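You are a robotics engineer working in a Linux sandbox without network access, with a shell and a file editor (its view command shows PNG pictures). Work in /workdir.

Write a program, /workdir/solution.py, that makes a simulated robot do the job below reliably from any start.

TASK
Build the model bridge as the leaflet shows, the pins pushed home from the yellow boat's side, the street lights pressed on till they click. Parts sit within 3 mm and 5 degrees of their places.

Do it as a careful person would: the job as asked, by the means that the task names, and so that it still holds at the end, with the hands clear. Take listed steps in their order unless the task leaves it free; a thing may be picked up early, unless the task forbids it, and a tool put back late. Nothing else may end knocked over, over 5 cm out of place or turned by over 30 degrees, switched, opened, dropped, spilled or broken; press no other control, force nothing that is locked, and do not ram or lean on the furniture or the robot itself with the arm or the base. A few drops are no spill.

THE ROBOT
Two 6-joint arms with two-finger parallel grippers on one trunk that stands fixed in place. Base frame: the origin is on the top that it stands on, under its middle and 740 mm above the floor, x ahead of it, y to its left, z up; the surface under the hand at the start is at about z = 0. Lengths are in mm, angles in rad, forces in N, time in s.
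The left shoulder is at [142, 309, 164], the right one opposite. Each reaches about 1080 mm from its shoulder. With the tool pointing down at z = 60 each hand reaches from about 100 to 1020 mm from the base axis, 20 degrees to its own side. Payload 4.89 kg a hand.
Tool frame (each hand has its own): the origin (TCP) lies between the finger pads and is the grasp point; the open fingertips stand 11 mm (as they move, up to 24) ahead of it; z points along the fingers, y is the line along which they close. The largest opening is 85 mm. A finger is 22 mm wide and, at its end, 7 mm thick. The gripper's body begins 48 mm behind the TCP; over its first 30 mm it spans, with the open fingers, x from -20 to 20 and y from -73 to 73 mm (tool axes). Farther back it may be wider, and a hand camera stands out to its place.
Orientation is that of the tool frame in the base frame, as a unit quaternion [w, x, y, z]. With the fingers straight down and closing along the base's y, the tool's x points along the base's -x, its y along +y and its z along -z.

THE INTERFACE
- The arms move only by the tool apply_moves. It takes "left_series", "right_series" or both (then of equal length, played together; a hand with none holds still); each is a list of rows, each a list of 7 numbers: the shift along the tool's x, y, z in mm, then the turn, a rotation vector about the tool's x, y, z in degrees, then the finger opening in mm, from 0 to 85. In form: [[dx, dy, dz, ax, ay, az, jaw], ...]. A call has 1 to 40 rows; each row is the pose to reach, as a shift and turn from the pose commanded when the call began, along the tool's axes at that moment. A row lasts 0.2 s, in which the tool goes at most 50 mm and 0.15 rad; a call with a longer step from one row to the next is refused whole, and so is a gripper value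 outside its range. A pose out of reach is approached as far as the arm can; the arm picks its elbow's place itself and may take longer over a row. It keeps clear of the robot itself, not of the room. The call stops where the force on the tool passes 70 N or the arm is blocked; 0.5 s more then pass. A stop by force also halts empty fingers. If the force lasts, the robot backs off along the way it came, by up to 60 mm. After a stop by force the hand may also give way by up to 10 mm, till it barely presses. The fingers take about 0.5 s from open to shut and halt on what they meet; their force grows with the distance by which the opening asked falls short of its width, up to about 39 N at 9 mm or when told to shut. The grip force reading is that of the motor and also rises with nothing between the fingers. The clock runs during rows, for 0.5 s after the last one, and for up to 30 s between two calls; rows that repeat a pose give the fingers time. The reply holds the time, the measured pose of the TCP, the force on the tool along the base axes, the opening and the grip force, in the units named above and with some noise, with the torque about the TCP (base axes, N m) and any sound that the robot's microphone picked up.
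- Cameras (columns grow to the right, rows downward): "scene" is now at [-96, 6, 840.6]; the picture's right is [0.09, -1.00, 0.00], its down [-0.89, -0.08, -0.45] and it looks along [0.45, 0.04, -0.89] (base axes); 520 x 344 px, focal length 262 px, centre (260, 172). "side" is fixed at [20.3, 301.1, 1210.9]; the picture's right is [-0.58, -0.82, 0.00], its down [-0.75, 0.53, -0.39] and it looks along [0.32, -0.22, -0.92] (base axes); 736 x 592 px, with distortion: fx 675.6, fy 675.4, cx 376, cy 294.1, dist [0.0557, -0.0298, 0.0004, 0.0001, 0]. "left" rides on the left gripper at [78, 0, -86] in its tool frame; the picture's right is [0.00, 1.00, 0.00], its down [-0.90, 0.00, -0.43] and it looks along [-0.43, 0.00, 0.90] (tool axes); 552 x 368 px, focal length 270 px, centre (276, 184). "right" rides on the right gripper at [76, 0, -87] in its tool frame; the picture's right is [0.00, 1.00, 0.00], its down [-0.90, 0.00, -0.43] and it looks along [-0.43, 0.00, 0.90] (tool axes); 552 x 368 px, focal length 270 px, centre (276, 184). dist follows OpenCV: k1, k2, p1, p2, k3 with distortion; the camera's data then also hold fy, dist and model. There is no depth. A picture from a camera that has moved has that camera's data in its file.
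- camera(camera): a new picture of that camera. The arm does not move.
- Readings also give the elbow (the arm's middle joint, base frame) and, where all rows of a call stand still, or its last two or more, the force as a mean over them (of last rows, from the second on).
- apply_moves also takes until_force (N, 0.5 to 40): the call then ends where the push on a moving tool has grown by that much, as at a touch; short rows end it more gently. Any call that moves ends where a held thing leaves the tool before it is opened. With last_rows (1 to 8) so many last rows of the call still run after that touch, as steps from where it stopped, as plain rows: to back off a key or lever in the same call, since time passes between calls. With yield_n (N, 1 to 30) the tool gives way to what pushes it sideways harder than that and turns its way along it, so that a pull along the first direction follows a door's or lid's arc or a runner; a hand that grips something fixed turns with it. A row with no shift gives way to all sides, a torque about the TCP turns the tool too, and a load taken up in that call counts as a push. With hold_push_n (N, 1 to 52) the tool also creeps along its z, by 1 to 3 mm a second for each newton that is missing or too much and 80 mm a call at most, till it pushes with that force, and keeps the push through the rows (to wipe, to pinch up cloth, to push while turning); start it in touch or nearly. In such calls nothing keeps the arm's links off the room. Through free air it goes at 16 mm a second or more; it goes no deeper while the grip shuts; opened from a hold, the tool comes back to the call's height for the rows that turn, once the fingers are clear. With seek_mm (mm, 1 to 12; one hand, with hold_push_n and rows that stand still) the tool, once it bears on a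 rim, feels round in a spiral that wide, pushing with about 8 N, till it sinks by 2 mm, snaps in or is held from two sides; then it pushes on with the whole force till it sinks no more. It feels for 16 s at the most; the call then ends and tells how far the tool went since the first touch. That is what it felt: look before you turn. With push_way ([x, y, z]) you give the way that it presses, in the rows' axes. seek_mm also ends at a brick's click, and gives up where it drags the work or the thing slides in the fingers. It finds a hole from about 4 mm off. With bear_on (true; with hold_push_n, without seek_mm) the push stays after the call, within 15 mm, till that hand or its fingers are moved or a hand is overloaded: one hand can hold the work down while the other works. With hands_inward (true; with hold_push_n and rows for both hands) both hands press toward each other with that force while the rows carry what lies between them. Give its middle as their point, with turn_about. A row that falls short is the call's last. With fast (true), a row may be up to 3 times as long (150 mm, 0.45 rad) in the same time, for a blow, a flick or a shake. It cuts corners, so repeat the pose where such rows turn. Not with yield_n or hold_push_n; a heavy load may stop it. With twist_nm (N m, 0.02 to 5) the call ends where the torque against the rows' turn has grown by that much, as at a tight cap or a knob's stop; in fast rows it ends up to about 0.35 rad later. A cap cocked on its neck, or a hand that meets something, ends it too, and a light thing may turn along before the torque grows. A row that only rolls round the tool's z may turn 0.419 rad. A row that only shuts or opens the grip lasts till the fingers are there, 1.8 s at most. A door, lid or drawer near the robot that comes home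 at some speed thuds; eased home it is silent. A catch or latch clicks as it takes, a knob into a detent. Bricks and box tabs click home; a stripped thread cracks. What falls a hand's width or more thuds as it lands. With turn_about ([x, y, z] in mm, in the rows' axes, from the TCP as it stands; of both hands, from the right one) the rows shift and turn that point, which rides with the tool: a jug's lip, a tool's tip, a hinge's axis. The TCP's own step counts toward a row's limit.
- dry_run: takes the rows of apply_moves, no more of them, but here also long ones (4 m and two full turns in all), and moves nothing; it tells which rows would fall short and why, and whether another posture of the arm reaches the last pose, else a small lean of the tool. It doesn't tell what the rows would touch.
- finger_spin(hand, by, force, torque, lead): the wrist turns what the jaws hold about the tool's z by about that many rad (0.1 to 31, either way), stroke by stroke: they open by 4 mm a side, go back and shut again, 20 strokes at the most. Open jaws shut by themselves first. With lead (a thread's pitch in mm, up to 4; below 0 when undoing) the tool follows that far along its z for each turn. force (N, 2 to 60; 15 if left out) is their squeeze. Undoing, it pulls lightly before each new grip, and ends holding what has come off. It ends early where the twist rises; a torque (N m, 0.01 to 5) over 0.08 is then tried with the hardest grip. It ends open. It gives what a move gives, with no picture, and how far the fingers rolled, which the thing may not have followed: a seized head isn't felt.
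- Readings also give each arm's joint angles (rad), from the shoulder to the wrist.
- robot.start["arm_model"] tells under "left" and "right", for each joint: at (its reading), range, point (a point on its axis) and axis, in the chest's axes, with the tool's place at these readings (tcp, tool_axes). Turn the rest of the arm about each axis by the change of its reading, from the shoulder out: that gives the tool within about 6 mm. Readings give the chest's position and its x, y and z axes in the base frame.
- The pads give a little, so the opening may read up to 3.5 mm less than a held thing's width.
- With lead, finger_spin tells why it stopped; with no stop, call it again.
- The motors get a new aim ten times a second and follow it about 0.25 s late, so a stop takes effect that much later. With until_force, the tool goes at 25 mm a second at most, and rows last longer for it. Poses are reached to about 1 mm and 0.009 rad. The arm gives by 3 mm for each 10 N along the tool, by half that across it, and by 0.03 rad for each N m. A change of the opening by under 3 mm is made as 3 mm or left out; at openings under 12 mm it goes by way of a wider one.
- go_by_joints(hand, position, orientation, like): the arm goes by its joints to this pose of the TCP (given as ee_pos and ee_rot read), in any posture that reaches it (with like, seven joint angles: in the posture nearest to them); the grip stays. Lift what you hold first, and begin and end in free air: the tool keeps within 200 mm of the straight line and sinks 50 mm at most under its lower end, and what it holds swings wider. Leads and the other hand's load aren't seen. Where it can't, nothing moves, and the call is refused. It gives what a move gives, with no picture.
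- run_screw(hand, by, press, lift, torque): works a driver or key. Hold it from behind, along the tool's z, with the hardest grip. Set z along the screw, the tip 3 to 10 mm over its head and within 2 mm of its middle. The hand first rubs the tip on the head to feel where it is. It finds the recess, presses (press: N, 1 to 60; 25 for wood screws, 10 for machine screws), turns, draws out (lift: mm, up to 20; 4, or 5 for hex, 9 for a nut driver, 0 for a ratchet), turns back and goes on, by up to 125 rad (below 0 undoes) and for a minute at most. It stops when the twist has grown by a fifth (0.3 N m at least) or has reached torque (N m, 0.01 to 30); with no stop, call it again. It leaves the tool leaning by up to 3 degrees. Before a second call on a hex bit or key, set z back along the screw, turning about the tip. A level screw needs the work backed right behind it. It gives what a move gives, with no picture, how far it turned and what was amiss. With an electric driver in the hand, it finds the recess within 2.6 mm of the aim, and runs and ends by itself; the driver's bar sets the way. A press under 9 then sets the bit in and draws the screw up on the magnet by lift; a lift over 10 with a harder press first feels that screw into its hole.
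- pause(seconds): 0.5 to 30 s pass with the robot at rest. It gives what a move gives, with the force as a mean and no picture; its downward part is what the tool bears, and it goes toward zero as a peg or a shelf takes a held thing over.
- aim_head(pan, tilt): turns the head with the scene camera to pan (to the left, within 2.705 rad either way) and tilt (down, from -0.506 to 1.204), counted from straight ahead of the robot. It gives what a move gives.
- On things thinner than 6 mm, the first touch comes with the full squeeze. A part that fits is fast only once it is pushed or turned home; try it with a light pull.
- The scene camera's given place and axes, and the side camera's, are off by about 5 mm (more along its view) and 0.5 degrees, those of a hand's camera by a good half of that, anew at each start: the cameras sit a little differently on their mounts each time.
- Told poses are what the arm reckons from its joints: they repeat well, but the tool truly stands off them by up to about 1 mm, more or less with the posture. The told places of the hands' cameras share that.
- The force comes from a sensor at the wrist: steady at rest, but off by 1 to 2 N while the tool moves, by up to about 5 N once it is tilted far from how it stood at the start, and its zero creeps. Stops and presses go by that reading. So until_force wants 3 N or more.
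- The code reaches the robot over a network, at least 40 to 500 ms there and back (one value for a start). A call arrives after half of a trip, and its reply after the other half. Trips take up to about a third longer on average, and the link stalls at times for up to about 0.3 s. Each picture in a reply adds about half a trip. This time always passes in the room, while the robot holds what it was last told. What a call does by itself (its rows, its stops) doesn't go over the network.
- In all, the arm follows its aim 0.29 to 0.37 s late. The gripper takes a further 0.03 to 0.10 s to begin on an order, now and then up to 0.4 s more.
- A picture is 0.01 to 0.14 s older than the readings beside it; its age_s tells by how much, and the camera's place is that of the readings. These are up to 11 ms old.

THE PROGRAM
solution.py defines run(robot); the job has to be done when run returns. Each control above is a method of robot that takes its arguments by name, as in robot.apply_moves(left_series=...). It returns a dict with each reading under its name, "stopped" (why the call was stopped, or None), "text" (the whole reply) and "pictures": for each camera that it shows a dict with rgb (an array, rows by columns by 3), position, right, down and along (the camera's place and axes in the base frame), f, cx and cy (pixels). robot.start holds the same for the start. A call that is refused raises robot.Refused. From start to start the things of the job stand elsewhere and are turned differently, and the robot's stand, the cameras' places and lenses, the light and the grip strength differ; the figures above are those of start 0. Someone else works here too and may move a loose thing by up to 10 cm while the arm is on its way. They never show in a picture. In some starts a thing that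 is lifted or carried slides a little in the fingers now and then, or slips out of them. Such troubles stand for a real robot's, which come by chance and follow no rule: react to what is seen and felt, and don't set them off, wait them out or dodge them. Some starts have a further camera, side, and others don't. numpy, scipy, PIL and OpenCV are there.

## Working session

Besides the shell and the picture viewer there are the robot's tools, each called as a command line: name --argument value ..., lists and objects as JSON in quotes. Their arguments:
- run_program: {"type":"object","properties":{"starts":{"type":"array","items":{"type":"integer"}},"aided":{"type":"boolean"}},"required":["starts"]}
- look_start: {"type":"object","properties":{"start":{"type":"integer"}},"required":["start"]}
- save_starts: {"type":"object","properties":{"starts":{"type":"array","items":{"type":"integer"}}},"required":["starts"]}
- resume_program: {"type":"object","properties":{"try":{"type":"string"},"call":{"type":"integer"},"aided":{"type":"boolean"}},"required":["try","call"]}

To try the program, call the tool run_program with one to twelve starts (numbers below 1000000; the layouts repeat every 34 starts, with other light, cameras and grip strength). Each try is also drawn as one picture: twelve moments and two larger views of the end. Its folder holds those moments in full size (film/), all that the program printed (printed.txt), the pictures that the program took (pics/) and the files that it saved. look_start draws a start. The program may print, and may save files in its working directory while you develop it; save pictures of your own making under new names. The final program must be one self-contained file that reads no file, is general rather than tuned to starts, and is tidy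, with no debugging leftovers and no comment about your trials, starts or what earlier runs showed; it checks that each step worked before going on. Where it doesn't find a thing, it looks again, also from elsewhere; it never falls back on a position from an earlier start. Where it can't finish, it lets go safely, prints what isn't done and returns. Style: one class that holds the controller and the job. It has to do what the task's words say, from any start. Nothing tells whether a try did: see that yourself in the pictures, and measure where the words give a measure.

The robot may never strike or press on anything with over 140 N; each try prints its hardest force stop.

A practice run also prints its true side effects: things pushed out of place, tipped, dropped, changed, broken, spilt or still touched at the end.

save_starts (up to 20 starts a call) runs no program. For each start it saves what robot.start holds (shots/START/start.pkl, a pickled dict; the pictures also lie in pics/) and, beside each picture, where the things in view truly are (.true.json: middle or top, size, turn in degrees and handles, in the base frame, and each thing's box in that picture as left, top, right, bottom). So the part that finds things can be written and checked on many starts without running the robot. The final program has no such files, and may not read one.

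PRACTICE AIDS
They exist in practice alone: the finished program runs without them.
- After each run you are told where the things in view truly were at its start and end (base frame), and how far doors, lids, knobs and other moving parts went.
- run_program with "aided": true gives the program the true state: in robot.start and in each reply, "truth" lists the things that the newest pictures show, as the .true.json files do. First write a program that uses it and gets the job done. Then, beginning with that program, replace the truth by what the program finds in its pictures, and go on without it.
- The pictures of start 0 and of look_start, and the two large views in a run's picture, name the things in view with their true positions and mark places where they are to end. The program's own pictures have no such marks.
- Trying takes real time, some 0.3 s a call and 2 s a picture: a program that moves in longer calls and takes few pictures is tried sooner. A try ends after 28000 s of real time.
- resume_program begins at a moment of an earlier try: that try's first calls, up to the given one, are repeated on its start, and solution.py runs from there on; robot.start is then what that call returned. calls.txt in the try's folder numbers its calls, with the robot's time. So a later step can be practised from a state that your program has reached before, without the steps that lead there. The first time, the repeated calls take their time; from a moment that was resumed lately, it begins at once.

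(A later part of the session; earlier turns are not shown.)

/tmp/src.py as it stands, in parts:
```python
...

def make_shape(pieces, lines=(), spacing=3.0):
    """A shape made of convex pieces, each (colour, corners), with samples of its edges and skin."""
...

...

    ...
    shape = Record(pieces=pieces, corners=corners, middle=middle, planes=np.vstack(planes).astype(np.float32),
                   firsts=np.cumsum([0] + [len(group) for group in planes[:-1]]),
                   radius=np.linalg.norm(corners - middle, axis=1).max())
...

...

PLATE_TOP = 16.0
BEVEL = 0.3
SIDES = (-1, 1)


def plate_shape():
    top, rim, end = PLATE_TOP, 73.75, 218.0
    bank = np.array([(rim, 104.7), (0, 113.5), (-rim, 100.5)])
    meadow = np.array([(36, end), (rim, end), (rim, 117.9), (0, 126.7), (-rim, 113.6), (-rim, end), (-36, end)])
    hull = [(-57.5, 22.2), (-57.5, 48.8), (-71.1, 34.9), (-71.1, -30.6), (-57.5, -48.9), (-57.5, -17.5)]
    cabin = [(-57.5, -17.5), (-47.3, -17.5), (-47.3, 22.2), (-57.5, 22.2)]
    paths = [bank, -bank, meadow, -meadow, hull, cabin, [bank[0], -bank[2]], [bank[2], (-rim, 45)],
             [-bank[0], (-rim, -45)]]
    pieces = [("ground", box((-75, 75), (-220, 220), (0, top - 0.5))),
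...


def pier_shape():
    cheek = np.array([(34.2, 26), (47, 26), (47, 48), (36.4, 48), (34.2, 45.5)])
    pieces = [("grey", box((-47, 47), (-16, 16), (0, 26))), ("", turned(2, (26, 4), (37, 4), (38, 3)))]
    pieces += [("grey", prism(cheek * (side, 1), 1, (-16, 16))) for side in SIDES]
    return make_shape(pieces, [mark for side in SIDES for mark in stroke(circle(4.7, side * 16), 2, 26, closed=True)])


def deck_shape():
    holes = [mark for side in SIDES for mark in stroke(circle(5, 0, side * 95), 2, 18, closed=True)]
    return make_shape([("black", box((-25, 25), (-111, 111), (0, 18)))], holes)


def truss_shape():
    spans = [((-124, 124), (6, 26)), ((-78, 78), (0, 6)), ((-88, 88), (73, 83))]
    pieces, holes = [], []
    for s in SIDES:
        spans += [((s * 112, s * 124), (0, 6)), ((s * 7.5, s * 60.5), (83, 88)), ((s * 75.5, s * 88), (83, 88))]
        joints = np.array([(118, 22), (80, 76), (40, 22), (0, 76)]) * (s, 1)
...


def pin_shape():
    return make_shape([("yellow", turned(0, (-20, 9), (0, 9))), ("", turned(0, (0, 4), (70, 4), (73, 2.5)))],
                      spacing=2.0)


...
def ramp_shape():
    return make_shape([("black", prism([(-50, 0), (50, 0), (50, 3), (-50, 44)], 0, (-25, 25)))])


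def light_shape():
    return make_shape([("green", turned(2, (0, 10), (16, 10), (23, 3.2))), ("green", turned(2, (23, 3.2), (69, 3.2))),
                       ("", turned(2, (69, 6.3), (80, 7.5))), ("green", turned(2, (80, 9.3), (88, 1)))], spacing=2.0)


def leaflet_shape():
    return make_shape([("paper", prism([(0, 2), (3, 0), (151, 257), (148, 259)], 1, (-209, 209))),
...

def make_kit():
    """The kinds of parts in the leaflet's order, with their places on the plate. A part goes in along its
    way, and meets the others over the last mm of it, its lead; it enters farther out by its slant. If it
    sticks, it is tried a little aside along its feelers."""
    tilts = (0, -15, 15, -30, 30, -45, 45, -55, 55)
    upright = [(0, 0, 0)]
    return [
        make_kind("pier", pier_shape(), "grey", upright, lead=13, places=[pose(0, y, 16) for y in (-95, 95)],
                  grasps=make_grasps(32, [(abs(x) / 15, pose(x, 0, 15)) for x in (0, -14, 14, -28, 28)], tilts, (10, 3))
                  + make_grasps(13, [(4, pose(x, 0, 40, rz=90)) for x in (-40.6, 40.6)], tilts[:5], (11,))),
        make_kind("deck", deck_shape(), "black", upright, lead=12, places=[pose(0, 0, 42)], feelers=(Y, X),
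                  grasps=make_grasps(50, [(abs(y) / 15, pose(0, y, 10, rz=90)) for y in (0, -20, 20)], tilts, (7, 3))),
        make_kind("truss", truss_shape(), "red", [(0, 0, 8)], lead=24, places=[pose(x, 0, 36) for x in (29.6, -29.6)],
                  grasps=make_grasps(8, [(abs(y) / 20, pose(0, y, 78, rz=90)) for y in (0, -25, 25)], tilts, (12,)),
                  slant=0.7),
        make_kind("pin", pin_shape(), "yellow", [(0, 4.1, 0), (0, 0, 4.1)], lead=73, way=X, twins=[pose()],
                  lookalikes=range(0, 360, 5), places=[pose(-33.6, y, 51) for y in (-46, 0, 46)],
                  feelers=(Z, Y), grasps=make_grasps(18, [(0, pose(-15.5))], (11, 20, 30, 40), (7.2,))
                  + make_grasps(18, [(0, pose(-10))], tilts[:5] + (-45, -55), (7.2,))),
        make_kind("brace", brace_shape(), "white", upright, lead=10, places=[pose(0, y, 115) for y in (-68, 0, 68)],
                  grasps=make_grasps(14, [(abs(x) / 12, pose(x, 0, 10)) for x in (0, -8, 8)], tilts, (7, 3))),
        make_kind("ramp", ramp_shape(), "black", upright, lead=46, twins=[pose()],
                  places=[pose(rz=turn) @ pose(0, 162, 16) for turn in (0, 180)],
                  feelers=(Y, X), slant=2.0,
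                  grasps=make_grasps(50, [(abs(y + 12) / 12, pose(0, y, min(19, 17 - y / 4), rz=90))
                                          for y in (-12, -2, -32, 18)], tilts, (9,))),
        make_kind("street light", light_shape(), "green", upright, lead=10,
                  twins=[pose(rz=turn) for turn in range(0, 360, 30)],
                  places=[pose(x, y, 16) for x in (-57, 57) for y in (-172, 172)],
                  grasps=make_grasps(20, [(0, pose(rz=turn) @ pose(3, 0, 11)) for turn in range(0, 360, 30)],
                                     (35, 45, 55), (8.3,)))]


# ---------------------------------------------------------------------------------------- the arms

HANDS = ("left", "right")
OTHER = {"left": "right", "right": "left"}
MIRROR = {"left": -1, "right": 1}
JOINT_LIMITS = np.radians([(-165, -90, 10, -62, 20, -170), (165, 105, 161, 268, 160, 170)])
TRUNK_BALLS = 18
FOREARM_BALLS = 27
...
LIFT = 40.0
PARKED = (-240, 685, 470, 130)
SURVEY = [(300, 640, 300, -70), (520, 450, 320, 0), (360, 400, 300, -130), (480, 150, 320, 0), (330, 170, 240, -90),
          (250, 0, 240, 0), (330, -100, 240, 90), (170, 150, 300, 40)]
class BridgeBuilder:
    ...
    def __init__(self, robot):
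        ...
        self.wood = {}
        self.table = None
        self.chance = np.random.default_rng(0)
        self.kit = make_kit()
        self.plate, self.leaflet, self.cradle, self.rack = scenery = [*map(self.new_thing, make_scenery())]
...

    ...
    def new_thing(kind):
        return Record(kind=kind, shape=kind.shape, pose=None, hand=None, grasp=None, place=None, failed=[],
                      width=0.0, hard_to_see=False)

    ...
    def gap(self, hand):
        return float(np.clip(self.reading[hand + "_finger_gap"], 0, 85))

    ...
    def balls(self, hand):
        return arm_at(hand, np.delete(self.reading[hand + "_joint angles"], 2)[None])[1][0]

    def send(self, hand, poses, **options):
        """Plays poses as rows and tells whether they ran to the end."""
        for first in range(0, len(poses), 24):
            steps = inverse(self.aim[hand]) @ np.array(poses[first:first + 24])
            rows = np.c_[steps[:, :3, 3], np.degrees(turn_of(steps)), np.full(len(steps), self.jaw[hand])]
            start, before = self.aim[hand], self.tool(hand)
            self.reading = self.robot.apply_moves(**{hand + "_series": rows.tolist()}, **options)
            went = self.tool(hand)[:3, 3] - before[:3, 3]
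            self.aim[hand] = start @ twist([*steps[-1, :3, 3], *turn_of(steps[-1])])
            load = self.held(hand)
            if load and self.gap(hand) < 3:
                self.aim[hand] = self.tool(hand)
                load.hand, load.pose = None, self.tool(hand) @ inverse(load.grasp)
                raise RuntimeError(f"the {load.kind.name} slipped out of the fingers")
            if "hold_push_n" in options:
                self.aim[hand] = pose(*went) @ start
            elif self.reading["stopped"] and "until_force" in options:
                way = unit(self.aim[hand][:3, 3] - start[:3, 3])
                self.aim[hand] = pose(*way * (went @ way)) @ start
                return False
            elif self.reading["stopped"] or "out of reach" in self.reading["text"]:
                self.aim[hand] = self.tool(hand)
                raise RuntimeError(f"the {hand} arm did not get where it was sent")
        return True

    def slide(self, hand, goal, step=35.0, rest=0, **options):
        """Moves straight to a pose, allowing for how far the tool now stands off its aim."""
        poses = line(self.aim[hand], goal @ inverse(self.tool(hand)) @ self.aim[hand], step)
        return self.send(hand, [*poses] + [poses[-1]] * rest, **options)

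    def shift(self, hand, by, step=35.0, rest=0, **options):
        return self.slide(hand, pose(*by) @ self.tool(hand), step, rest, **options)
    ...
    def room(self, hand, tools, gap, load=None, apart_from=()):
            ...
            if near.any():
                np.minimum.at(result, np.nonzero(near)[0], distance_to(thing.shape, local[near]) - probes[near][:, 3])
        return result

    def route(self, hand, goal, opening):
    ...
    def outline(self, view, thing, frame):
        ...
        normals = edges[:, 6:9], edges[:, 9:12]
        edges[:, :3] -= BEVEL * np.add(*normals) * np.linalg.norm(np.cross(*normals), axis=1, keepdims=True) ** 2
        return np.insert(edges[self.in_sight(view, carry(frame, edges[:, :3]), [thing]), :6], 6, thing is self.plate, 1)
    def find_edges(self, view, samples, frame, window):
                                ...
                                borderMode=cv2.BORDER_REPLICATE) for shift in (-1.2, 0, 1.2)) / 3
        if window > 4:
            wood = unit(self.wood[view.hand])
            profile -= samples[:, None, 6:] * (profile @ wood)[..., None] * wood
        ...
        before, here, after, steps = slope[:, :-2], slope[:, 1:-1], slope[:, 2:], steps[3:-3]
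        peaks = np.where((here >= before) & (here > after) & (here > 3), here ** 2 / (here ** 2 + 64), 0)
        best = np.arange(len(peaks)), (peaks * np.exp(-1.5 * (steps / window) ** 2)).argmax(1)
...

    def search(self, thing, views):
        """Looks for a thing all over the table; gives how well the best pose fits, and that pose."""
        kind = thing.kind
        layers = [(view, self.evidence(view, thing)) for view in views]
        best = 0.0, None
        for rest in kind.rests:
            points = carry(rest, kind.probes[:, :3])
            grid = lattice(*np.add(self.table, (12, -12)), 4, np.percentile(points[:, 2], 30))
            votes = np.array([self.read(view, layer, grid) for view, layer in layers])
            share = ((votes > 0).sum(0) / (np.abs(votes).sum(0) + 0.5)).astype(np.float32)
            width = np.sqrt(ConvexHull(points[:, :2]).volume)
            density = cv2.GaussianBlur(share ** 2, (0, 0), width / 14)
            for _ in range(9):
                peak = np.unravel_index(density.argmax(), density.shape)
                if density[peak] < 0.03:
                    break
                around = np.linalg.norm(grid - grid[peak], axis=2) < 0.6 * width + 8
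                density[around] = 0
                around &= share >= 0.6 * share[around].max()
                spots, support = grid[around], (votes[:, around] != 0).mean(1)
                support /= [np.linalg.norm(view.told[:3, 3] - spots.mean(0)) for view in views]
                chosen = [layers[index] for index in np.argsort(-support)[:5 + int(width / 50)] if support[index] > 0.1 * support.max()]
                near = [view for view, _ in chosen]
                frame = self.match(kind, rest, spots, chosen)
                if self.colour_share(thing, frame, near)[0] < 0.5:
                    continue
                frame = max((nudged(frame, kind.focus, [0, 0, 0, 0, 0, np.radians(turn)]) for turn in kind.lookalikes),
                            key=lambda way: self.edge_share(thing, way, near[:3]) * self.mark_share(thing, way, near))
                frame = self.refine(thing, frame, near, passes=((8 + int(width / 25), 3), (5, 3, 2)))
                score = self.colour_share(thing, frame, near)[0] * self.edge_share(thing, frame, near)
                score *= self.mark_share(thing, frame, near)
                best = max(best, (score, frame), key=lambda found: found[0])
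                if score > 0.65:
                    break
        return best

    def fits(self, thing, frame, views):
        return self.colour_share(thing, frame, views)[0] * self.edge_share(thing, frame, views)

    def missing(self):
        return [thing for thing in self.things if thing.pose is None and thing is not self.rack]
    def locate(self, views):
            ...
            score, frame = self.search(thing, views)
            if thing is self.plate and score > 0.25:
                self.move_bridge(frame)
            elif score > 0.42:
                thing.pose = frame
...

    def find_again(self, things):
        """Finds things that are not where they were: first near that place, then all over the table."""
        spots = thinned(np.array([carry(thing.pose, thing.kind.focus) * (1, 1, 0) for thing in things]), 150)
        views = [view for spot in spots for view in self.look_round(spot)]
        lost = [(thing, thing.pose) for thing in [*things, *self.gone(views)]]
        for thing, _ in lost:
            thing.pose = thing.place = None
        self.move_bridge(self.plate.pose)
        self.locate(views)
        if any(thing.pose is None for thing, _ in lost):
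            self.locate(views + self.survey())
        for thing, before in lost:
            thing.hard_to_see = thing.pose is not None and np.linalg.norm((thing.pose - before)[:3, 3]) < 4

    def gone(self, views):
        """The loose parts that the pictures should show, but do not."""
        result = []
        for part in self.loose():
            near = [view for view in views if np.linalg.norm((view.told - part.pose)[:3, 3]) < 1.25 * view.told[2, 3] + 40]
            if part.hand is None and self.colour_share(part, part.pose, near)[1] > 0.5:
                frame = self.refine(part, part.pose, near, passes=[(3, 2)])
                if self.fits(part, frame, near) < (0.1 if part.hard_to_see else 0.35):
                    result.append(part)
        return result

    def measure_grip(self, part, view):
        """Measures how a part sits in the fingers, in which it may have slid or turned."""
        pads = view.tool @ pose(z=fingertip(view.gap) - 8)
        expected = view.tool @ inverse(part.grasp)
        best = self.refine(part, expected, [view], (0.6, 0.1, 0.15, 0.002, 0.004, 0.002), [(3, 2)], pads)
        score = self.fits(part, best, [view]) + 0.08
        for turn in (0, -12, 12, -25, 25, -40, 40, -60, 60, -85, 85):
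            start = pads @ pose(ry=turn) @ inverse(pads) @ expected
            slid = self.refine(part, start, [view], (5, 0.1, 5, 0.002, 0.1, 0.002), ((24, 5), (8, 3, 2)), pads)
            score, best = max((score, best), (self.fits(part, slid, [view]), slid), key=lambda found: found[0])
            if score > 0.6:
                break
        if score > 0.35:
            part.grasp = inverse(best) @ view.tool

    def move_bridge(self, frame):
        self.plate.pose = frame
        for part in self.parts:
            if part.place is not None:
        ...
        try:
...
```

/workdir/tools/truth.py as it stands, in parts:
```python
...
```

```bash
cd /workdir && cat > /tmp/e.py <<'E'
import sys; sys.path.insert(0,'/workdir/tools')
from ed import *
ed('PLATE_TOP = 16.0\nBEVEL = 0.3\n','PLATE_TOP = 16.0\n')
ed('-= BEVEL *','-= shape.bevel *')
ed('def make_shape(pieces, lines=(), spacing=3.0):','def make_shape(pieces, lines=(), spacing=3.0, bevel=0.0):')
ed('''firsts=np.cumsum([0] + [len(group) for group in planes[:-1]]),''','''firsts=np.cumsum([0] + [len(group) for group in planes[:-1]]), bevel=bevel,''')
ed('''def plate_shape():
    top, rim, end = PLATE_TOP, 73.75, 218.0''','''def plate_shape():
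    """Its edges are those of its print, drawn with the darker side on their left."""
    top, rim, end = PLATE_TOP, 73.0, 218.0''')
ed('''[(36, end), (rim, end), (rim, 117.9), (0, 126.7), (-rim, 113.6), (-rim, end), (-36, end)]''','''[(-36, end), (-rim, end), (-rim, 113.6), (0, 126.7), (rim, 117.9), (rim, end), (36, end)]''')
ed('''hull = [(-57.5, 22.2), (-57.5, 48.8), (-71.1, 34.9), (-71.1, -30.6), (-57.5, -48.9), (-57.5, -17.5)]''','''hull = [(-57.5, -17.5), (-57.5, -48.9), (-71.1, -30.6), (-71.1, 34.9), (-57.5, 48.8), (-57.5, 22.2)]''')
ed('''cabin = [(-57.5, -17.5), (-47.3, -17.5), (-47.3, 22.2), (-57.5, 22.2)]''','''cabin = [(-57.5, 22.2), (-47.3, 22.2), (-47.3, -17.5), (-57.5, -17.5)]''')
ed('''[bank[0], -bank[2]], [bank[2], (-rim, 45)],
             [-bank[0], (-rim, -45)]]''','''[-bank[2], bank[0]], [bank[2], (-rim, 45)],
             [(-rim, -45), -bank[0]]]''')
ed('''        if window > 4:
            wood = unit''','''        rising = (profile[:, 5:-1, 0] > profile[:, 1:-5, 0]) | (samples[:, 6:] == 0)
        if window > 4:
            wood = unit''')
ed('np.where((here >= before)','np.where(rising & (here >= before)')
put('''
def pier_shape():
    pieces = [("grey", box((-47, 47), (-16, 16), (0, 26))), ("", turned(2, (26, 4), (35.5, 4), (36.5, 3)))]
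    pieces += [("grey", box((side * 34.2, side * 47), (-16, 16), (26, 48))) for side in SIDES]
    holes = [mark for side in SIDES for mark in stroke(circle(4.5, side * 16), 2, 26, closed=True)]
    return make_shape(pieces, holes, bevel=0.2)


def dashes(middles, length, height, slope=0.0):
    """The outlines of a road's centre line."""
    marks = [np.array([(x, y, height + slope * y) for x, y in np.add(bar((0, -length / 2), (0, length / 2), 2.6), (0, at))])
             for at in middles]
    return [(a, b, unit(Z - slope * Y)) for mark in marks for a, b in zip(mark, np.roll(mark, 1, axis=0))]
''')
ed('''(0, 18)))], holes)''','''(0, 18)))], holes + dashes(range(-64, 65, 32), 18.4, 18))''')
ed('((-88, 88), (73, 83))]','((-88, 88), (73, 82))]')
ed('((s * 7.5, s * 60.5), (83, 88)), ((s * 75.5, s * 88), (83, 88))]','((s * 7.5, s * 60.5), (82, 88)), ((s * 75.5, s * 88), (82, 88))]')
ed('''(73, 2.5)))],
                      spacing=2.0)''','''(73, 2.5)))],
                      spacing=2.0, bevel=0.33)''')
ed('''(-50, 44)], 0, (-25, 25)))])''','''(-50, 44)], 0, (-25, 25)))],
                      dashes((-29.7, 0, 29.7), 17, 23.5, -0.41), bevel=0.2)''')
put('''
def light_shape():
    pieces = [("green", (0, 10.45), (15.5, 10.45), (22.3, 4.8)), ("green", (22.3, 3.35), (69, 3.35)),
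              ("", (69, 6.35), (80.7, 7.05)), ("green", (80.7, 9.55), (88, 2))]
    return make_shape([(colour, turned(2, *rings)) for colour, *rings in pieces], spacing=2.0)
''')
E
python /tmp/e.py; cat > tools/t_print.py <<'E'
exec(open('tools/off2.py').read())
RES={}
for r in ('012_start3','012_start17','012_start2','012_start31'):
  b,V=load('runs/'+r); first=[v for v in V if v.tag!='survey'][0]
  set_state(b,first.state); old=dict(b.mount_error); P=b.plate.pose
  for t in b.things: t.pose=None
  b.plate.pose=P; b.mount_error={h:np.eye(4) for h in HANDS}; b.calibrate(V[:16]); me=b.mount_error
  print(r,[small(inverse(old[h])@me[h]) for h in HANDS],small(inverse(P)@b.plate.pose))
  pickle.dump(me,open(f'runs/{r}/me.pkl','wb'))
  J=[]; last=None
  for i,v in enumerate(V[:-1]):
    if v.tag not in('measure','carry_out'): continue
    set_state(b,v.state); b.mount_error=me
    try: P=b.measure_bridge([v])
    except Exception: continue
    if last is not None: J.append(np.linalg.norm((inverse(last)@v.tool-inverse(P)@v.tool)[:2,3]))
    last=P; s=b.outline(v,b.plate,P); F=inverse(b.eye(v))@P; e=b.find_edges(v,s,F,3)
    n=np.cross(s[:,3:6],Z); gain=np.sum(e.levers.reshape(-1,3,4)[:,:,3]*(n@F[:3,:3].T),1)
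    for p,nn,g,o,st in zip(s,n,gain,e.offset,e.strength):
        if st>.4 and abs(g)>.9: RES.setdefault((round(nn[0],2),round(nn[1],2),round(p[:3]@nn,1)),[]).append(o/g)
  print(np.percentile(J,(50,75,90)),np.sort(J)[-8:])
for k,x in sorted(RES.items()): print(np.array(k),len(x),round(np.median(x),2),end=' | ')
E
python tools/t_print.py
```

```text
012_start3 ['[ 0.  -0.1  0.1][-0.05 -0.01 -0.02]', '[-0.  -0.1  0.1][-0.04  0.01 -0.03]'] [-0.9 -0.1  0. ][0.   0.   0.02]
[0.35 0.56 0.74] [0.79 0.98 1.08 1.08 1.17 1.47 1.57 2.46]
012_start17 ['[-0.   0.1 -0.1][0.   0.01 0.  ]', '[-0.   0.1 -0.1][ 0.01 -0.   -0.06]'] [-0.9 -0.1  0. ][0.   0.   0.02]
[0.39 0.67 1.12] [1.1  1.14 1.14 1.24 1.27 1.29 1.38 1.68]
012_start2 ['[ 0.  -0.1  0.1][-0.05  0.    0.02]', '[-0. -0. -0.][-0.02  0.01 -0.  ]'] [-0.9  0.   0. ][ 0.    0.   -0.01]
[0.35 0.53 0.7 ] [0.64 0.7  0.7  0.74 0.75 0.88 1.21 1.3 ]
012_start31 ['[ 0.1 -0.1  0. ][-0.04 -0.02  0.03]', '[ 0.  -0.2  0.2][-0.07  0.01  0.02]'] [-0.9  0.   0. ][ 0.    0.   -0.02]
[0.42 0.58 0.69] [0.61 0.62 0.63 0.69 1.12 1.15 1.15 1.4 ]
[-1.   0.  47.3] 1205 -0.34 | [-1.   0.  57.5] 2140 -0.51 | [-1.  0. 73.] 10134 0.05 | [  -0.18    0.98 -124.7 ] 253 0.07 | [ -0.18   0.98 111.7 ] 1059 -0.04 | [  -0.12   -0.99 -125.8 ] 269 0.08 | [ -0.12  -0.99 112.7 ] 892 -0.06 | [  0.   -1.  -22.2] 459 0.04 | [  0.  -1. 218.] 1136 -0.06 | [  0.    1.  -17.5] 404 -0.04 | [  0.   1. 218.] 939 -0.03 | [   0.12    0.99 -125.8 ] 1289 0.06 | [  0.12   0.99 112.7 ] 125 0.01 | [   0.18   -0.98 -124.7 ] 1271 0.0 | [  0.18  -0.98 111.7 ] 102 0.14 | [  0.71  -0.7  -75.2 ] 764 0.33 | [  0.8   0.6 -75.3] 777 0.33 | [  1.    0.  -71.1] 2499 0.28 | [ 1.  0. 73.] 3807 -0.19 | 
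```

```bash
cd /workdir && sed -i 's/-57\.5, /-56.9, /g; s/-71\.1, /-70.6, /g; s/-47\.3, /-46.8, /g' src/b_shapes.py && grep -n "57.5" src/b_shapes.py; python tools/t_print.py; cat > /tmp/a.py <<'E'
exec(open('tools/off2.py').read())
ims=[]
for r in ('012_start3','012_start17','012_start2','012_start31'):
  b,V=load('runs/'+r); me=pickle.load(open(f'runs/{r}/me.pkl','rb')); T={}; acc={}
  for i,v in enumerate(V[:-1]):
    if v.tag not in('measure','carry_out'): continue
    set_state(b,v.state); b.mount_error=me
    try: P=b.measure_bridge([v])
    except Exception: continue
    stage=len(b.free_places(b.kit[3]))==3 and not any(t.hand for t in b.parts[5:8])
    for p in b.parts[:5]:
        if p.place is not None:
            c=carry(p.place,p.shape.middle)
            for t in v.truth:
                e=carry(inverse(P),t['centre'])-c
                if np.linalg.norm(e)<5 and p.kind.name in t['name']: T.setdefault((stage,p.kind.name),[]).append(e[:2])
    for k,c in enumerate([(x,y,26) for x in(-57,57) for y in (-172,172)]+[(x,y,29) for x in(-16,16) for y in (-95,95)]):
        e=b.eye(v)[:3,3]-carry(P,c)
        if np.linalg.norm(e)<260 and unit(e)[2]>.7 and b.in_sight(v,carry(P,c+box((-5,5),(-5,5),(0,1))),[b.plate]).all():
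            g=lattice((-8,8.01),(-8,8.01),.1)+c; acc.setdefault(k,[]).append(cv2.remap(v.image,b.pixels(v,carry(inverse(b.eye(v))@P,g)).astype(np.float32),None,cv2.INTER_CUBIC))
  print(r,{k:np.mean(x,0).round(1).tolist() for k,x in T.items()})
  row=[]
  for k in range(8):
      im=np.clip(np.mean(acc[k],0)*1.3,0,255).astype(np.uint8) if k in acc else np.zeros((161,161,3),np.uint8); cv2.circle(im,(80,80),40,(0,255,255),1); row.append(im)
  ims.append(np.hstack(row))
cv2.imwrite('/tmp/a.png',cv2.resize(np.vstack(ims),None,fx=.75,fy=.75,interpolation=cv2.INTER_AREA)[...,::-1])
E
python /tmp/a.py
```

```text
106:    return np.sqrt(57.5 ** 2 - (gap / 2 - 5.6) ** 2) - 33.1
012_start3 ['[-0.  -0.1  0.1][-0.04 -0.01 -0.02]', '[-0.  -0.1  0.1][-0.03  0.01 -0.03]'] [-1.  -0.1  0. ][0.   0.   0.03]
[0.27 0.43 0.69] [0.71 0.75 0.98 1.01 1.08 1.1  1.53 1.61]
012_start17 ['[-0.   0.1 -0.1][0.01 0.01 0.02]', '[ 0.   0.1 -0.2][ 0.01 -0.01 -0.01]'] [-1. -0.  0.][0. 0. 0.]
[0.32 0.54 1.04] [1.   1.08 1.1  1.12 1.21 1.27 1.3  1.67]
012_start2 ['[-0.  -0.1  0.1][-0.05  0.01  0.  ]', '[-0. -0. -0.][-0.01  0.   -0.01]'] [-1.  0.  0.][ 0.  0. -0.]
[0.3  0.43 0.63] [0.63 0.63 0.64 0.68 0.74 0.75 0.88 1.3 ]
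012_start31 ['[ 0.  -0.1 -0. ][-0.03 -0.01  0.02]', '[ 0.  -0.2  0.2][-0.06  0.01  0.02]'] [-1.  0.  0.][ 0.    0.   -0.02]
[0.21 0.38 0.58] [0.51 0.52 0.56 0.58 0.62 1.32 1.33 1.53]
[-1.   0.  46.8] 1201 -0.25 | [-1.   0.  56.9] 2125 -0.15 | [-1.  0. 73.] 10128 0.03 | [  -0.18    0.98 -124.7 ] 253 0.04 | [ -0.18   0.98 111.7 ] 1058 -0.06 | [  -0.12   -0.99 -125.8 ] 268 0.04 | [ -0.12  -0.99 112.7 ] 893 -0.06 | [  0.   -1.  -22.2] 455 0.04 | [  0.  -1. 218.] 1135 -0.03 | [  0.    1.  -17.5] 401 -0.04 | [  0.   1. 218.] 941 -0.02 | [   0.12    0.99 -125.8 ] 1285 0.06 | [  0.12   0.99 112.7 ] 125 0.03 | [   0.18   -0.98 -124.7 ] 1270 0.0 | [  0.18  -0.98 111.7 ] 99 0.12 | [  0.71  -0.7  -74.8 ] 763 0.11 | [  0.8   0.6 -74.9] 772 0.13 | [  1.    0.  -70.6] 2496 0.07 | [ 1.  0. 73.] 3804 -0.11 | 012_start3 {(True, 'pier'): [-0.1, 0.8], (True, 'deck'): [0.7, -0.2], (True, 'truss'): [-0.0, -0.0], (False, 'pier'): [0.7, 0.5], (False, 'deck'): [0.8, 0.4], (False, 'truss'): [0.8, 0.4]}
012_start17 {(True, 'pier'): [0.3, -0.2], (True, 'deck'): [0.3, -0.3], (True, 'truss'): [0.0, -1.4], (False, 'pier'): [0.5, 0.1], (False, 'deck'): [0.7, -0.0], (False, 'truss'): [0.8, 0.0]}
012_start2 {(True, 'pier'): [0.4, 0.9], (True, 'deck'): [0.1, -0.0], (True, 'truss'): [0.1, 0.1], (False, 'pier'): [0.2, 0.6], (False, 'deck'): [0.9, 0.7], (False, 'truss'): [0.8, 0.4]}
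012_start31 {(True, 'pier'): [0.4, 0.3], (True, 'deck'): [0.4, 0.6], (True, 'truss'): [0.9, 0.1], (False, 'pier'): [0.2, 0.6], (False, 'deck'): [0.1, 0.1], (False, 'truss'): [0.4, 0.3]}
```

View /tmp/a.png

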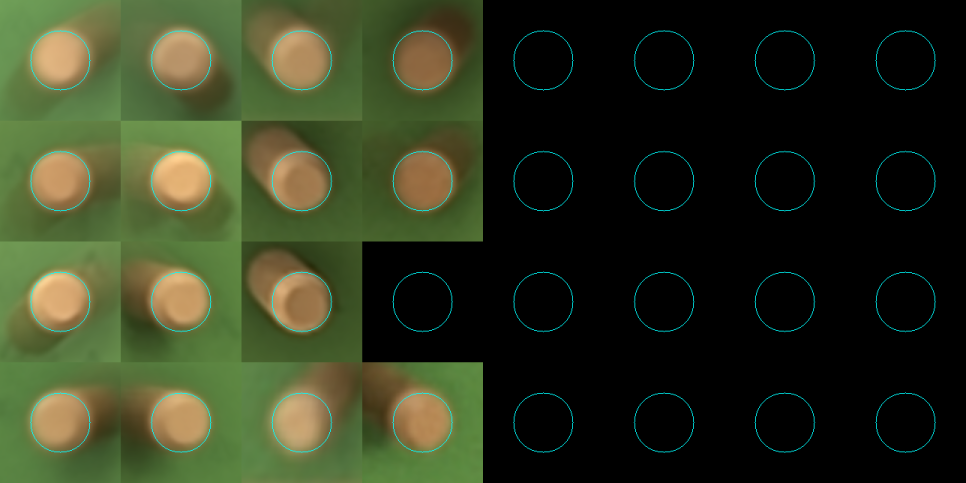

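```bash
cd /workdir && cp -r src /tmp/src_bak1 && cat > /tmp/e.py <<'E'
import sys; sys.path.insert(0,'/workdir/tools')
from ed import *
put('''
def make_kind(name, shape, colour, rests=((0, 0, 0),), falls=(), mark=None, probes=None, **more):
    """A kind of thing. Its rests, each (turn about x, turn about y, height), are the ways it is laid out.
    Its falls, each (turn about x, turn about y), are other ways in which it can lie on the table."""
    if probes is None:
        probes = np.insert(np.random.default_rng(0).permutation(shape.skin[shape.colours == colour])[:240], 6, 1, axis=1)
    focus = (probes[:, :3].min(0) + probes[:, :3].max(0)) / 2

    def lying(rx, ry, height=0):
        turn = pose(rx=rx, ry=ry)
        return pose(*-carry(turn, focus)[:2], height - carry(turn, shape.corners)[:, 2].min()) @ turn

    return Record(**{"name": name, "shape": shape, "colour": colour, "probes": probes, "focus": focus,
                     "mark": mark, "marks": shape.skin[shape.colours == str(mark), :3],
                     "rests": [lying(*rest) for rest in rests], "falls": [lying(*fall) for fall in falls],
                     "upright": lying(*rests[0][:2]), "twins": [pose(), pose(rz=180)], "lookalikes": [0], "axis": None,
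                     "way": -Z, "slant": 0.0, "enough": 3.0, "feelers": (X, Y), **more})
''')
put('''
def make_kit():
    """The kinds of parts in the leaflet's order, with their places on the plate. A part goes in along its
    way, and meets the others over the last mm of it, its lead; it enters farther out by its slant. If it
    sticks before it is near enough, it is tried a little aside along its feelers. Round parts have an axis.
    The last grasps of each kind serve to set it up again after a fall."""
    tilts, steep, slanting = (0, -15, 15, -30, 30, -45, 45, -55, 55), (0, -15, 15, -30, 30), (0, -45, 45)
    round_about = [pose(rz=turn) for turn in range(0, 360, 30)]
    pier = make_kind(
        "pier", pier_shape(), "grey", falls=[(0, 90), (90, 0), (180, 0)], lead=13,
        places=[pose(0, y, 16) for y in (-95, 95)],
        grasps=make_grasps(32, [(abs(x) / 15, pose(x, 0, 15)) for x in (0, -14, 14, -28, 28)], tilts, (10, 3))
        + make_grasps(13, [(4, pose(x, 0, 40, rz=90)) for x in (-40.6, 40.6)], tilts, (11,))
        + make_grasps(32, [(abs(x) / 15, pose(x, 0, 13, rx=180)) for x in (0, -28, 28)], slanting, (10,)))
    deck = make_kind(
        "deck", deck_shape(), "black", falls=[(90, 0), (180, 0)], lead=11, places=[pose(0, 0, 42)], feelers=(Y, X),
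        grasps=make_grasps(50, [(abs(y) / 15, pose(0, y, 10, rz=90)) for y in (0, -20, 20)], tilts, (7, 3))
        + make_grasps(50, [(0, pose(0, 0, 8, rx=180, rz=90))], slanting, (7,)))
    truss = make_kind(
        "truss", truss_shape(), "red", [(0, 0, 8)], falls=[(0, 0), (0, 90)], lead=24, slant=0.7,
        places=[pose(x, 0, 36) for x in (29.6, -29.6)],
        grasps=make_grasps(8, [(abs(y) / 20, pose(0, y, 78, rz=90)) for y in (0, -25, 25)], tilts, (12,))
        + make_grasps(8, [(3, pose(0, 20 * a, 49, rx=36.5 * a) @ pose(ry=90 * b)) for a in SIDES for b in SIDES],
                      slanting + (-55, 55), (8, 2.6)))
    pin = make_kind(
        "pin", pin_shape(), "yellow", [(0, 4.1, 0), (0, 0, 4.1)], lead=73, way=X, axis=X, enough=1.0, twins=[pose()],
        lookalikes=range(0, 360, 5), places=[pose(-33.6, y, 51) for y in (-46, 0, 46)], feelers=(Z, Y),
        grasps=make_grasps(18, [(0, pose(-12))], (20, 30, 40), (7.2,))
        + make_grasps(18, [(1, pose(-15.5))], (11,), (7.2,))
        + make_grasps(18, [(0, pose(-10))], steep + (-45, -55), (7.2,)))
    brace = make_kind(
        "brace", brace_shape(), "white", falls=[(0, 90), (90, 0), (180, 0)], lead=10,
        places=[pose(0, y, 114) for y in (-68, 0, 68)], enough=2.5,
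        grasps=make_grasps(14, [(abs(x) / 12, pose(x, 0, 10)) for x in (0, -8, 8, -30, 30)], tilts, (7, 3))
        + make_grasps(14, [(abs(x) / 30, pose(x, 0, 8, rx=180)) for x in (0, -25, 25)], slanting, (7,))
        + make_grasps(18, [(abs(x) / 30, pose(x, 0, 9, rx=90 * s)) for x in (0, -12, 12) for s in SIDES], slanting, (5,)))
    ramp = make_kind(
        "ramp", ramp_shape(), "black", falls=[(90, 0), (0, 90), (0, -90), (202.3, 0)], lead=6, twins=[pose()],
        places=[pose(rz=turn) @ pose(0, 162, 16) for turn in (0, 180)], enough=2.0,
        grasps=make_grasps(50, [(abs(y + 12) / 12, pose(0, y, min(19, 17 - y / 4), rz=90)) for y in (-12, -2, -32, 18)],
                           tilts, (9,))
        + make_grasps(50, [(0, pose(0, -15, 15, rx=202.3) @ pose(rz=90))], (0, -56, 56), (9,))
        + make_grasps(31, [(0, pose(0, -12, 15.6, ry=90 * s) @ pose(rz=-90)) for s in SIDES], (45,), (7,)))
    light = make_kind(
        "street light", light_shape(), "green", falls=[(0, 90.8)], lead=10, axis=Z, enough=5.0, twins=round_about,
        places=[pose(x, y, 16) for x in (-57, 57) for y in (-172, 172)],
        grasps=make_grasps(21, [(0, turn @ pose(3, 0, 11)) for turn in round_about], (35, 45, 55), (8.3,))
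        + make_grasps(21, [(1, pose(0.3, 0, 11))], (45,), (8.3,))
        + make_grasps(21, [(0, pose(0, 0, 8, ry=-90))], steep, (8,)))
    return [pier, deck, truss, pin, brace, ramp, light]


def way_in(kind, place, side=1):
    """The poses by which a part nears its place. A ramp barely fits between the trusses, so it slides in with
    one corner first, eases that truss aside, and then turns straight."""
    if kind.name != "ramp":
        return np.array([pose(*-kind.way * (kind.lead + 12)) @ place])
    side = -side * np.sign(place[0, 0])
    return np.array([place @ pose(side * (25 - aside), out - 50, 10, rz=-side * turn) @ pose(-25 * side, 50)
                     for aside, out, turn in ((3.5, 20, 8), (3.5, 8.5, 8), (0.3, 8.5, 8), (0, 8.5, 0), (0, 0.3, 0))])


def levelled(kind, frame):
    """A pose in which a round part is turned about its own axis as it is in its rests."""
    if kind.axis is None:
        return frame
    return max((frame @ twist([0, 0, 0, *kind.axis * turn]) for turn in np.radians(range(360))),
               key=lambda rolled: rolled[2, 2] - rolled[2, 0])
''')
# arm
ed('PARKED = (-240, 685, 470, 130)','PARKED = (-250, 440, 450, -155)')
ed('SURVEY = [(300, 640, 300, -70), (520, 450, 320, 0), (360, 400, 300, -130),','SURVEY = [(380, 400, 320, 110), (520, 450, 320, 0), (360, 390, 300, -130),')
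ed('width=0.0, hard_to_see=False)','width=0.0, hard_to_see=False, fallen=False, clicked=False)')
put('''
    def send(self, hand, poses, **options):
        """Plays poses as rows and tells whether they ran to the end."""
        for first in range(0, len(poses), 24):
            steps = inverse(self.aim[hand]) @ np.array(poses[first:first + 24])
            rows = np.c_[steps[:, :3, 3], np.degrees(turn_of(steps)), np.full(len(steps), self.jaw[hand])]
            start, before = self.aim[hand], self.tool(hand)
            try:
                self.reading = self.robot.apply_moves(**{hand + "_series": rows.tolist()}, **options)
            except self.robot.Refused as refusal:
                raise RuntimeError(f"a move was refused: {refusal}") from refusal
            stopped, went = self.reading["stopped"] or "", (self.tool(hand) - before)[:3, 3]
            self.aim[hand] = start @ twist([*steps[-1, :3, 3], *turn_of(steps[-1])])
            load = self.held(hand)
            if load and "click" in self.reading["text"]:
                load.clicked = True
            if load and (self.gap(hand) < load.width - 5 or "left the tool" in stopped):
                self.aim[hand] = self.tool(hand)
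                load.hand, load.pose, load.fallen = None, self.tool(hand) @ inverse(load.grasp), True
                raise RuntimeError(f"the {load.kind.name} slipped out of the fingers")
            if "hold_push_n" in options:
                self.aim[hand] = pose(*went) @ start
            elif stopped and "until_force" in options:
                way = unit(self.aim[hand][:3, 3] - start[:3, 3])
                self.aim[hand] = pose(*way * (went @ way)) @ start
                return False
            elif stopped or "out of reach" in self.reading["text"]:
                self.aim[hand] = self.tool(hand)
                raise RuntimeError(f"the {hand} arm did not get where it was sent")
        return True
''')
ed('''                np.minimum.at(result, np.nonzero(near)[0], distance_to(thing.shape, local[near]) - probes[near][:, 3])
        return result
''','''                np.minimum.at(result, np.nonzero(near)[0], distance_to(thing.shape, local[near]) - 1.3 * probes[near][:, 3])
        return np.where(self.may_head(hand, angles[:, 0]), result, -np.inf)

    def may_head(self, hand, headings):
        """Which headings an arm can turn to without sweeping its shoulder's housing into a tall part nearby."""
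        allowed, now = np.full(len(headings), True), self.reading[hand + "_joint angles"][0]
        for part in self.loose():
            tops = carry(part.pose, part.shape.corners) - shoulder(hand)
            tops = tops[(tops[:, 2] > -90) & (np.linalg.norm(tops[:, :2], axis=1) < 212)]
            if len(tops) and part.hand is None:
                x, y, _ = tops.mean(0)
                clash = np.arctan2(-x, MIRROR[hand] * y)
                allowed &= np.sign(now - clash) * (headings - clash) > min(70 / np.hypot(x, y), abs(now - clash) - 0.02)
        return allowed
''')
# sight
put('''
    def match(self, kind, rest, spots, layers, propped):
        """The pose near some spots in which a thing covers most of the evidence in layers. A thing that is
        propped on others may also lie higher or lower than its rest, and lean."""
        centre = pose(*carry(rest, kind.focus))
        rest = inverse(centre) @ rest
        points, normals = carry(rest, kind.probes[:, :3]), kind.probes[:, 3:6] @ rest[:3, :3].T
        size = np.linalg.norm(points[:, :2], axis=1).max()
        freedom = np.array([size, size, 40 * propped, 1.2 * propped, 1.2 * propped, 1.5])
        planes = np.c_[normals, -np.sum(normals * points, axis=1)].T.astype(np.float32)
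        points = np.c_[points, np.ones(len(points))].T.astype(np.float32)
        guesses = self.chance.normal(0, 0.2 * freedom, (700, 6))
        guesses[:, :2], guesses[:, 5] = self.chance.choice(spots[:, :2], 700), self.chance.uniform(0, 2 * np.pi, 700)
        rounds = 25 if propped else 11
        for spread, kept in zip(np.geomspace(0.3, 0.008, rounds), np.geomspace(40, 4, rounds).astype(int)):
            frames = np.tile(centre, (len(guesses), 1, 1))
            frames[:, :3, :3] = Rotation.from_euler("xyz", guesses[:, 3:]).as_matrix()
            frames[:, :3, 3] += guesses[:, :3]
            scores = np.zeros(len(guesses))
            for view, layer in layers:
                seen_from = (inverse(self.eye(view)) @ frames).astype(np.float32)
                x, y, z = (seen_from[:, :3] @ points).swapaxes(0, 1)
                scale = view.f / np.maximum(z, 60)
                columns = np.clip(x * scale + np.float32(view.centre[0] + 1.5), 0, layer.shape[1] + 1).astype(int)
                rows = np.clip(y * scale + np.float32(view.centre[1] + 1.5), 0, layer.shape[0] + 1).astype(int)
                areas = np.maximum(np.linalg.inv(seen_from)[:, :, 3] @ planes, 0) / np.sqrt(x * x + y * y + z * z)
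                scores += (np.pad(layer, 1)[rows, columns] * areas) @ kind.probes[:, 6]
            order = np.argsort(-scores)[:kept]
            guesses = np.vstack([guesses[order], self.chance.normal(guesses[np.resize(order, 200)], spread * freedom)])
        return frames[order[0]] @ rest
''')
put('''
    def search(self, thing, views):
        """Looks for a thing all over the table; gives how well the best pose fits, and that pose."""
        kind = thing.kind
        layers = [(view, self.evidence(view, thing)) for view in views]
        found = [self.search_lying(thing, layers, rest) for rest in kind.rests]
        if thing.fallen:
            found += [self.search_lying(thing, layers, fall) for fall in kind.falls]
            found += [self.search_lying(thing, layers, pose(z=height) @ rest, propped=True)
                      for rest in kind.rests[:1] + kind.falls for height in (15, 50)]
            found.append(self.search_bridge(thing, views))
        return max(found, key=lambda result: result[0])

    def search_lying(self, thing, layers, rest, propped=False):
        """The best fit, and its pose, for a thing that lies in one way."""
        kind = thing.kind
        points = carry(rest, kind.probes[:, :3])
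        grid = lattice(*np.add(self.table, (12, -12)), 4, np.percentile(points[:, 2], 30))
        votes = np.array([self.read(view, layer, grid) for view, layer in layers])
        share = ((votes > 0).sum(0) / (np.abs(votes).sum(0) + 0.5)).astype(np.float32)
        width = np.sqrt(ConvexHull(points[:, :2]).volume)
        density = cv2.GaussianBlur(share ** 2, (0, 0), width / 14)
        best = 0.0, None
        for _ in range(3 if propped else 9):
            peak = np.unravel_index(density.argmax(), density.shape)
            if density[peak] < 0.03 or best[0] > 0.65:
                break
            around = np.linalg.norm(grid - grid[peak], axis=2) < 0.6 * width + 8
            density[around] = 0
            around &= share >= 0.6 * share[around].max()
            spots, support = grid[around], (votes[:, around] != 0).mean(1)
            support /= [np.linalg.norm(view.told[:3, 3] - spots.mean(0)) for view, _ in layers]
            chosen = [layers[index] for index in np.argsort(-support)[:5 + int(width / 50)]
                      if support[index] > 0.1 * support.max()]
            near = [view for view, _ in chosen]
            frame = self.match(kind, rest, spots, chosen, propped)
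            if self.colour_share(thing, frame, near)[0] < 0.5 or propped and len(near) < 2:
                continue
            frame = max((nudged(frame, kind.focus, [0, 0, 0, 0, 0, np.radians(turn)]) for turn in kind.lookalikes),
                        key=lambda way: self.edge_share(thing, way, near[:3]) * self.mark_share(thing, way, near))
            frame = self.refine(thing, frame, near, ANYHOW if propped else ON_TABLE,
                                [(8 + int(width / 25), 3)] * (1 + propped) + [(5, 3, 2)])
            score = self.fits(thing, frame, near) * self.mark_share(thing, frame, near) - 0.08 * propped
            if score > best[0]:
                best = score, levelled(kind, frame) if propped else frame
        return best

    def search_bridge(self, part, views):
        """The best fit, and its pose, for a part that is more or less in one of its places."""
        kind = part.kind
        frame = max((self.plate.pose @ pose(*-kind.way * short) @ place for place in self.free_places(kind)
                     for short in range(0, kind.lead, 4)), key=lambda frame: self.fits(part, frame, views))
        frame = levelled(kind, self.refine(part, frame, views, (1.5, 1.5, 1.5, 0.02, 0.02, 0.02), [(5, 3), (3, 2)]))
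        return self.fits(part, frame, views) * (self.colour_share(part, frame, views)[1] > 0.5), frame
''')
put('''
    def find_again(self, things):
        """Finds things that are not where they were: first near that place, then all over the table."""
        spots = thinned(np.array([carry(thing.pose, thing.kind.focus) * (1, 1, 0) for thing in things]), 150)
        views = [view for spot in spots for view in self.look_round(spot)]
        if self.colour_share(self.plate, self.plate.pose, views)[1] > 0.3 and self.follow_bridge(views) is None:
            things = [*things, self.plate]
        lost = [(thing, thing.pose) for thing in [*things, *self.gone(views)]]
        for thing, _ in lost:
            thing.pose = thing.place = None
        self.move_bridge(self.plate.pose)
        self.locate(views)
        if any(thing.pose is None for thing, _ in lost):
            self.look_everywhere(views)
        for thing, before in lost:
            thing.hard_to_see = thing.pose is not None and np.linalg.norm((thing.pose - before)[:3, 3]) < 4

    def look_everywhere(self, views=()):
        """Searches new pictures of the whole table for what is missing, also for parts that have fallen over."""
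        views = [*views, *self.survey(turn=self.chance.choice(SIDES) * self.chance.uniform(25, 50))]
        self.locate(views)
        for part in self.parts:
            part.fallen |= part.pose is None
        self.locate(views)
''')
ed('''            if thing is self.plate and score > 0.25:
                self.move_bridge(frame)
''','''            if thing is self.plate:
                if score < 0.25:
                    return
                self.move_bridge(frame)
''')
put('''
    def measure_grip(self, part, view):
        """Measures how a part sits in the fingers. It may have turned in them, slid down, or been pushed."""
        pads = view.tool @ pose(z=fingertip(view.gap) - 8)
        pads = pads @ pose(ry=np.degrees(np.arctan2(pads[2, 0], pads[2, 2])))
        expected = view.tool @ inverse(part.grasp)
        score, best = 0.25, expected
        trials = [(0, 0.2, 0.1, 0.0), (0, 0.2, 5, 0.04)]
        trials += [(turn, 5, 5, 0.12) for turn in (0, -12, 12, -25, 25, -40, 40, -60, 60, -85, 85)]
        for turn, sideways, down, doubt in trials:
            if turn and score > 0.5:
                break
            frame = self.refine(part, pads @ pose(ry=turn) @ inverse(pads) @ expected, [view],
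                                (sideways, 0.15, down, 0.003, 0.08 if doubt else 0.03, 0.003),
                                [(24 if doubt else 10, 5), (8, 3, 2)], pads)
            score, best = max((score, best), (self.fits(part, frame, [view]) - doubt, frame), key=lambda found: found[0])
        part.grasp = inverse(best) @ view.tool
''')
put('''
    def follow_bridge(self, views):
        """The pose of the plate, which may have slid, as the hand now sees it; or None."""
        before = self.plate.pose
        for window in (6, 25, 60):
            frame = self.refine(self.plate, before, views, (window / 2, window / 2, 0, 0, 0, window / 500), [(window, 3)])
            self.move_bridge(frame)
            if self.fits(self.plate, frame, views) > 0.45:
                return self.refine(self.plate, frame, views, (1, 1, 0.15, 0, 0, 0.005), [(3, 2)])
        return self.move_bridge(before)

    def measure_bridge(self, views):
        frame = self.follow_bridge(views)
        if frame is None:
            self.find_again([self.plate])
            raise RuntimeError("the base plate was not where it had been")
        return frame
''','measure_bridge')
E
python /tmp/e.py; cat > src/f_job.py <<'E'
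    # ------------------------------------------------------------------------------------ planning

    def free_places(self, kind):
        taken = [part.place[:3, 3] for part in self.parts if part.kind is kind and part.place is not None]
        return [place for place in kind.places if all(np.linalg.norm(place[:3, 3] - spot) > 10 for spot in taken)]

    def lodged(self, part):
        """The free place that a loose part has partly gone into, with how far it is off it; or None."""
        kind, frame = part.kind, inverse(self.plate.pose) @ part.pose
        for place in self.free_places(kind):
            place = min((place @ twin for twin in kind.twins), key=lambda twin: angle_of(inverse(twin) @ frame))
            offset = carry(place, part.shape.middle) - carry(frame, part.shape.middle)
            turn = turn_of(inverse(place) @ frame)
            turn = np.degrees(np.linalg.norm(turn if kind.axis is None else np.cross(turn, kind.axis)))
            if np.linalg.norm(np.cross(offset, kind.way)) < 5 and -4 < offset @ kind.way < kind.lead - 2 and turn < 12:
                return Record(place=place, short=offset @ kind.way, distance=np.linalg.norm(offset), turn=turn)
        return None

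    @staticmethod
    def strain(hand, tools):
        """How awkward tool poses are for an arm."""
        lean = np.degrees(np.arccos(np.clip(-tools[:, 2, 2], -1, 1)))
        stretch = np.maximum(np.linalg.norm(tools[:, :3, 3] - shoulder(hand), axis=1) - 550, 0)
        strain = (lean / 30) ** 2 + stretch / 250 + (posture(hand, tools)[:, 5] / 3.5) ** 4
        return np.where((lean < 80) & np.isfinite(strain), strain, np.inf)

    def hand_room(self, hand, part, tool, width, clear):
        """The room that the hand has to take or leave a part at a tool pose, and to carry it between there and
        a pose that is clear of it; and the best opening."""
        closed = self.room(hand, np.array([tool, *line(tool, clear, 15)]), width, apart_from=[part]).min()
        best = -np.inf, width
        for opening in (width + 16, width + 9):
            if closed > 0 and best[0] < min(closed, 5):
                tools = np.array([tool @ pose(z=-back) for back in (0, 15, 30, HOVER, 75)])
                best = max(best, (min(closed, self.room(hand, tools, opening, apart_from=[part]).min()), opening))
        return best

    def plan(self, parts, goals, approaches=None):
        """The easiest transfer of one of these parts to one of these goals, or None. Each goal is reached from
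        its approach, or else from above."""
        kind, holder = parts[0].kind, parts[0].hand
        if len(goals) == 0:
            return None
        grasps = [Record(frame=parts[0].grasp, width=parts[0].width, cost=0)] if holder else kind.grasps
        frames = np.array([grasp.frame for grasp in grasps])
        approaches = pose(z=LIFT) @ goals if approaches is None else approaches
        goals, approaches = ([frame @ twin for frame in group for twin in kind.twins] for group in (goals, approaches))
        ends = np.array([goal @ frames for goal in goals])
        costs = np.zeros((2, len(parts), *ends.shape[:2])) + [grasp.cost for grasp in grasps]
        for side, hand in enumerate(HANDS):
            costs[side] += self.strain(hand, ends.reshape(-1, 4, 4)).reshape(ends.shape[:2])
            for index, part in enumerate(parts):
                starts = part.pose @ frames
                costs[side, index] += np.linalg.norm((ends - starts)[..., 3], axis=2) / 400
                costs[side, index] += (0 if hand == holder else np.inf) if holder else self.strain(hand, starts)
                for failed_hand, tool in part.failed:
                    for tools in (starts, ends):
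                        alike = np.abs((tools - tool) * (1, 1, 1, 0.01)).max(axis=(-1, -2)) < 0.2
                        costs[side, index] += 6 * alike * (failed_hand == hand)
        rooms, best = {}, None

        def room(hand, part, tool, width, clear):
            key = hand, width, *np.rint(tool[:3] * (20, 20, 20, 1)).ravel()
            if key not in rooms:
                rooms[key] = self.hand_room(hand, part, tool, width, clear)
            return rooms[key]

        for side, index, goal, grasp in zip(*np.unravel_index(np.argsort(costs, axis=None), costs.shape)):
            cost, hand, part, width = costs[side, index, goal, grasp], HANDS[side], parts[index], grasps[grasp].width
            if cost >= (best.cost if best else np.inf):
                break
            start = part.pose @ frames[grasp]
            take = (30, width) if holder else room(hand, part, start, width, pose(z=LIFT) @ start)
            leave = room(hand, part, ends[goal, grasp], width, approaches[goal] @ frames[grasp]) if take[0] > 1 else take
            cost += sum(0.5 * max(0, 8 - space) for space, _ in (take, leave))
            if leave[0] > 1 and (best is None or cost < best.cost):
                best = Record(cost=cost, hand=hand, part=part, grasp=frames[grasp], width=width, goal=goals[goal],
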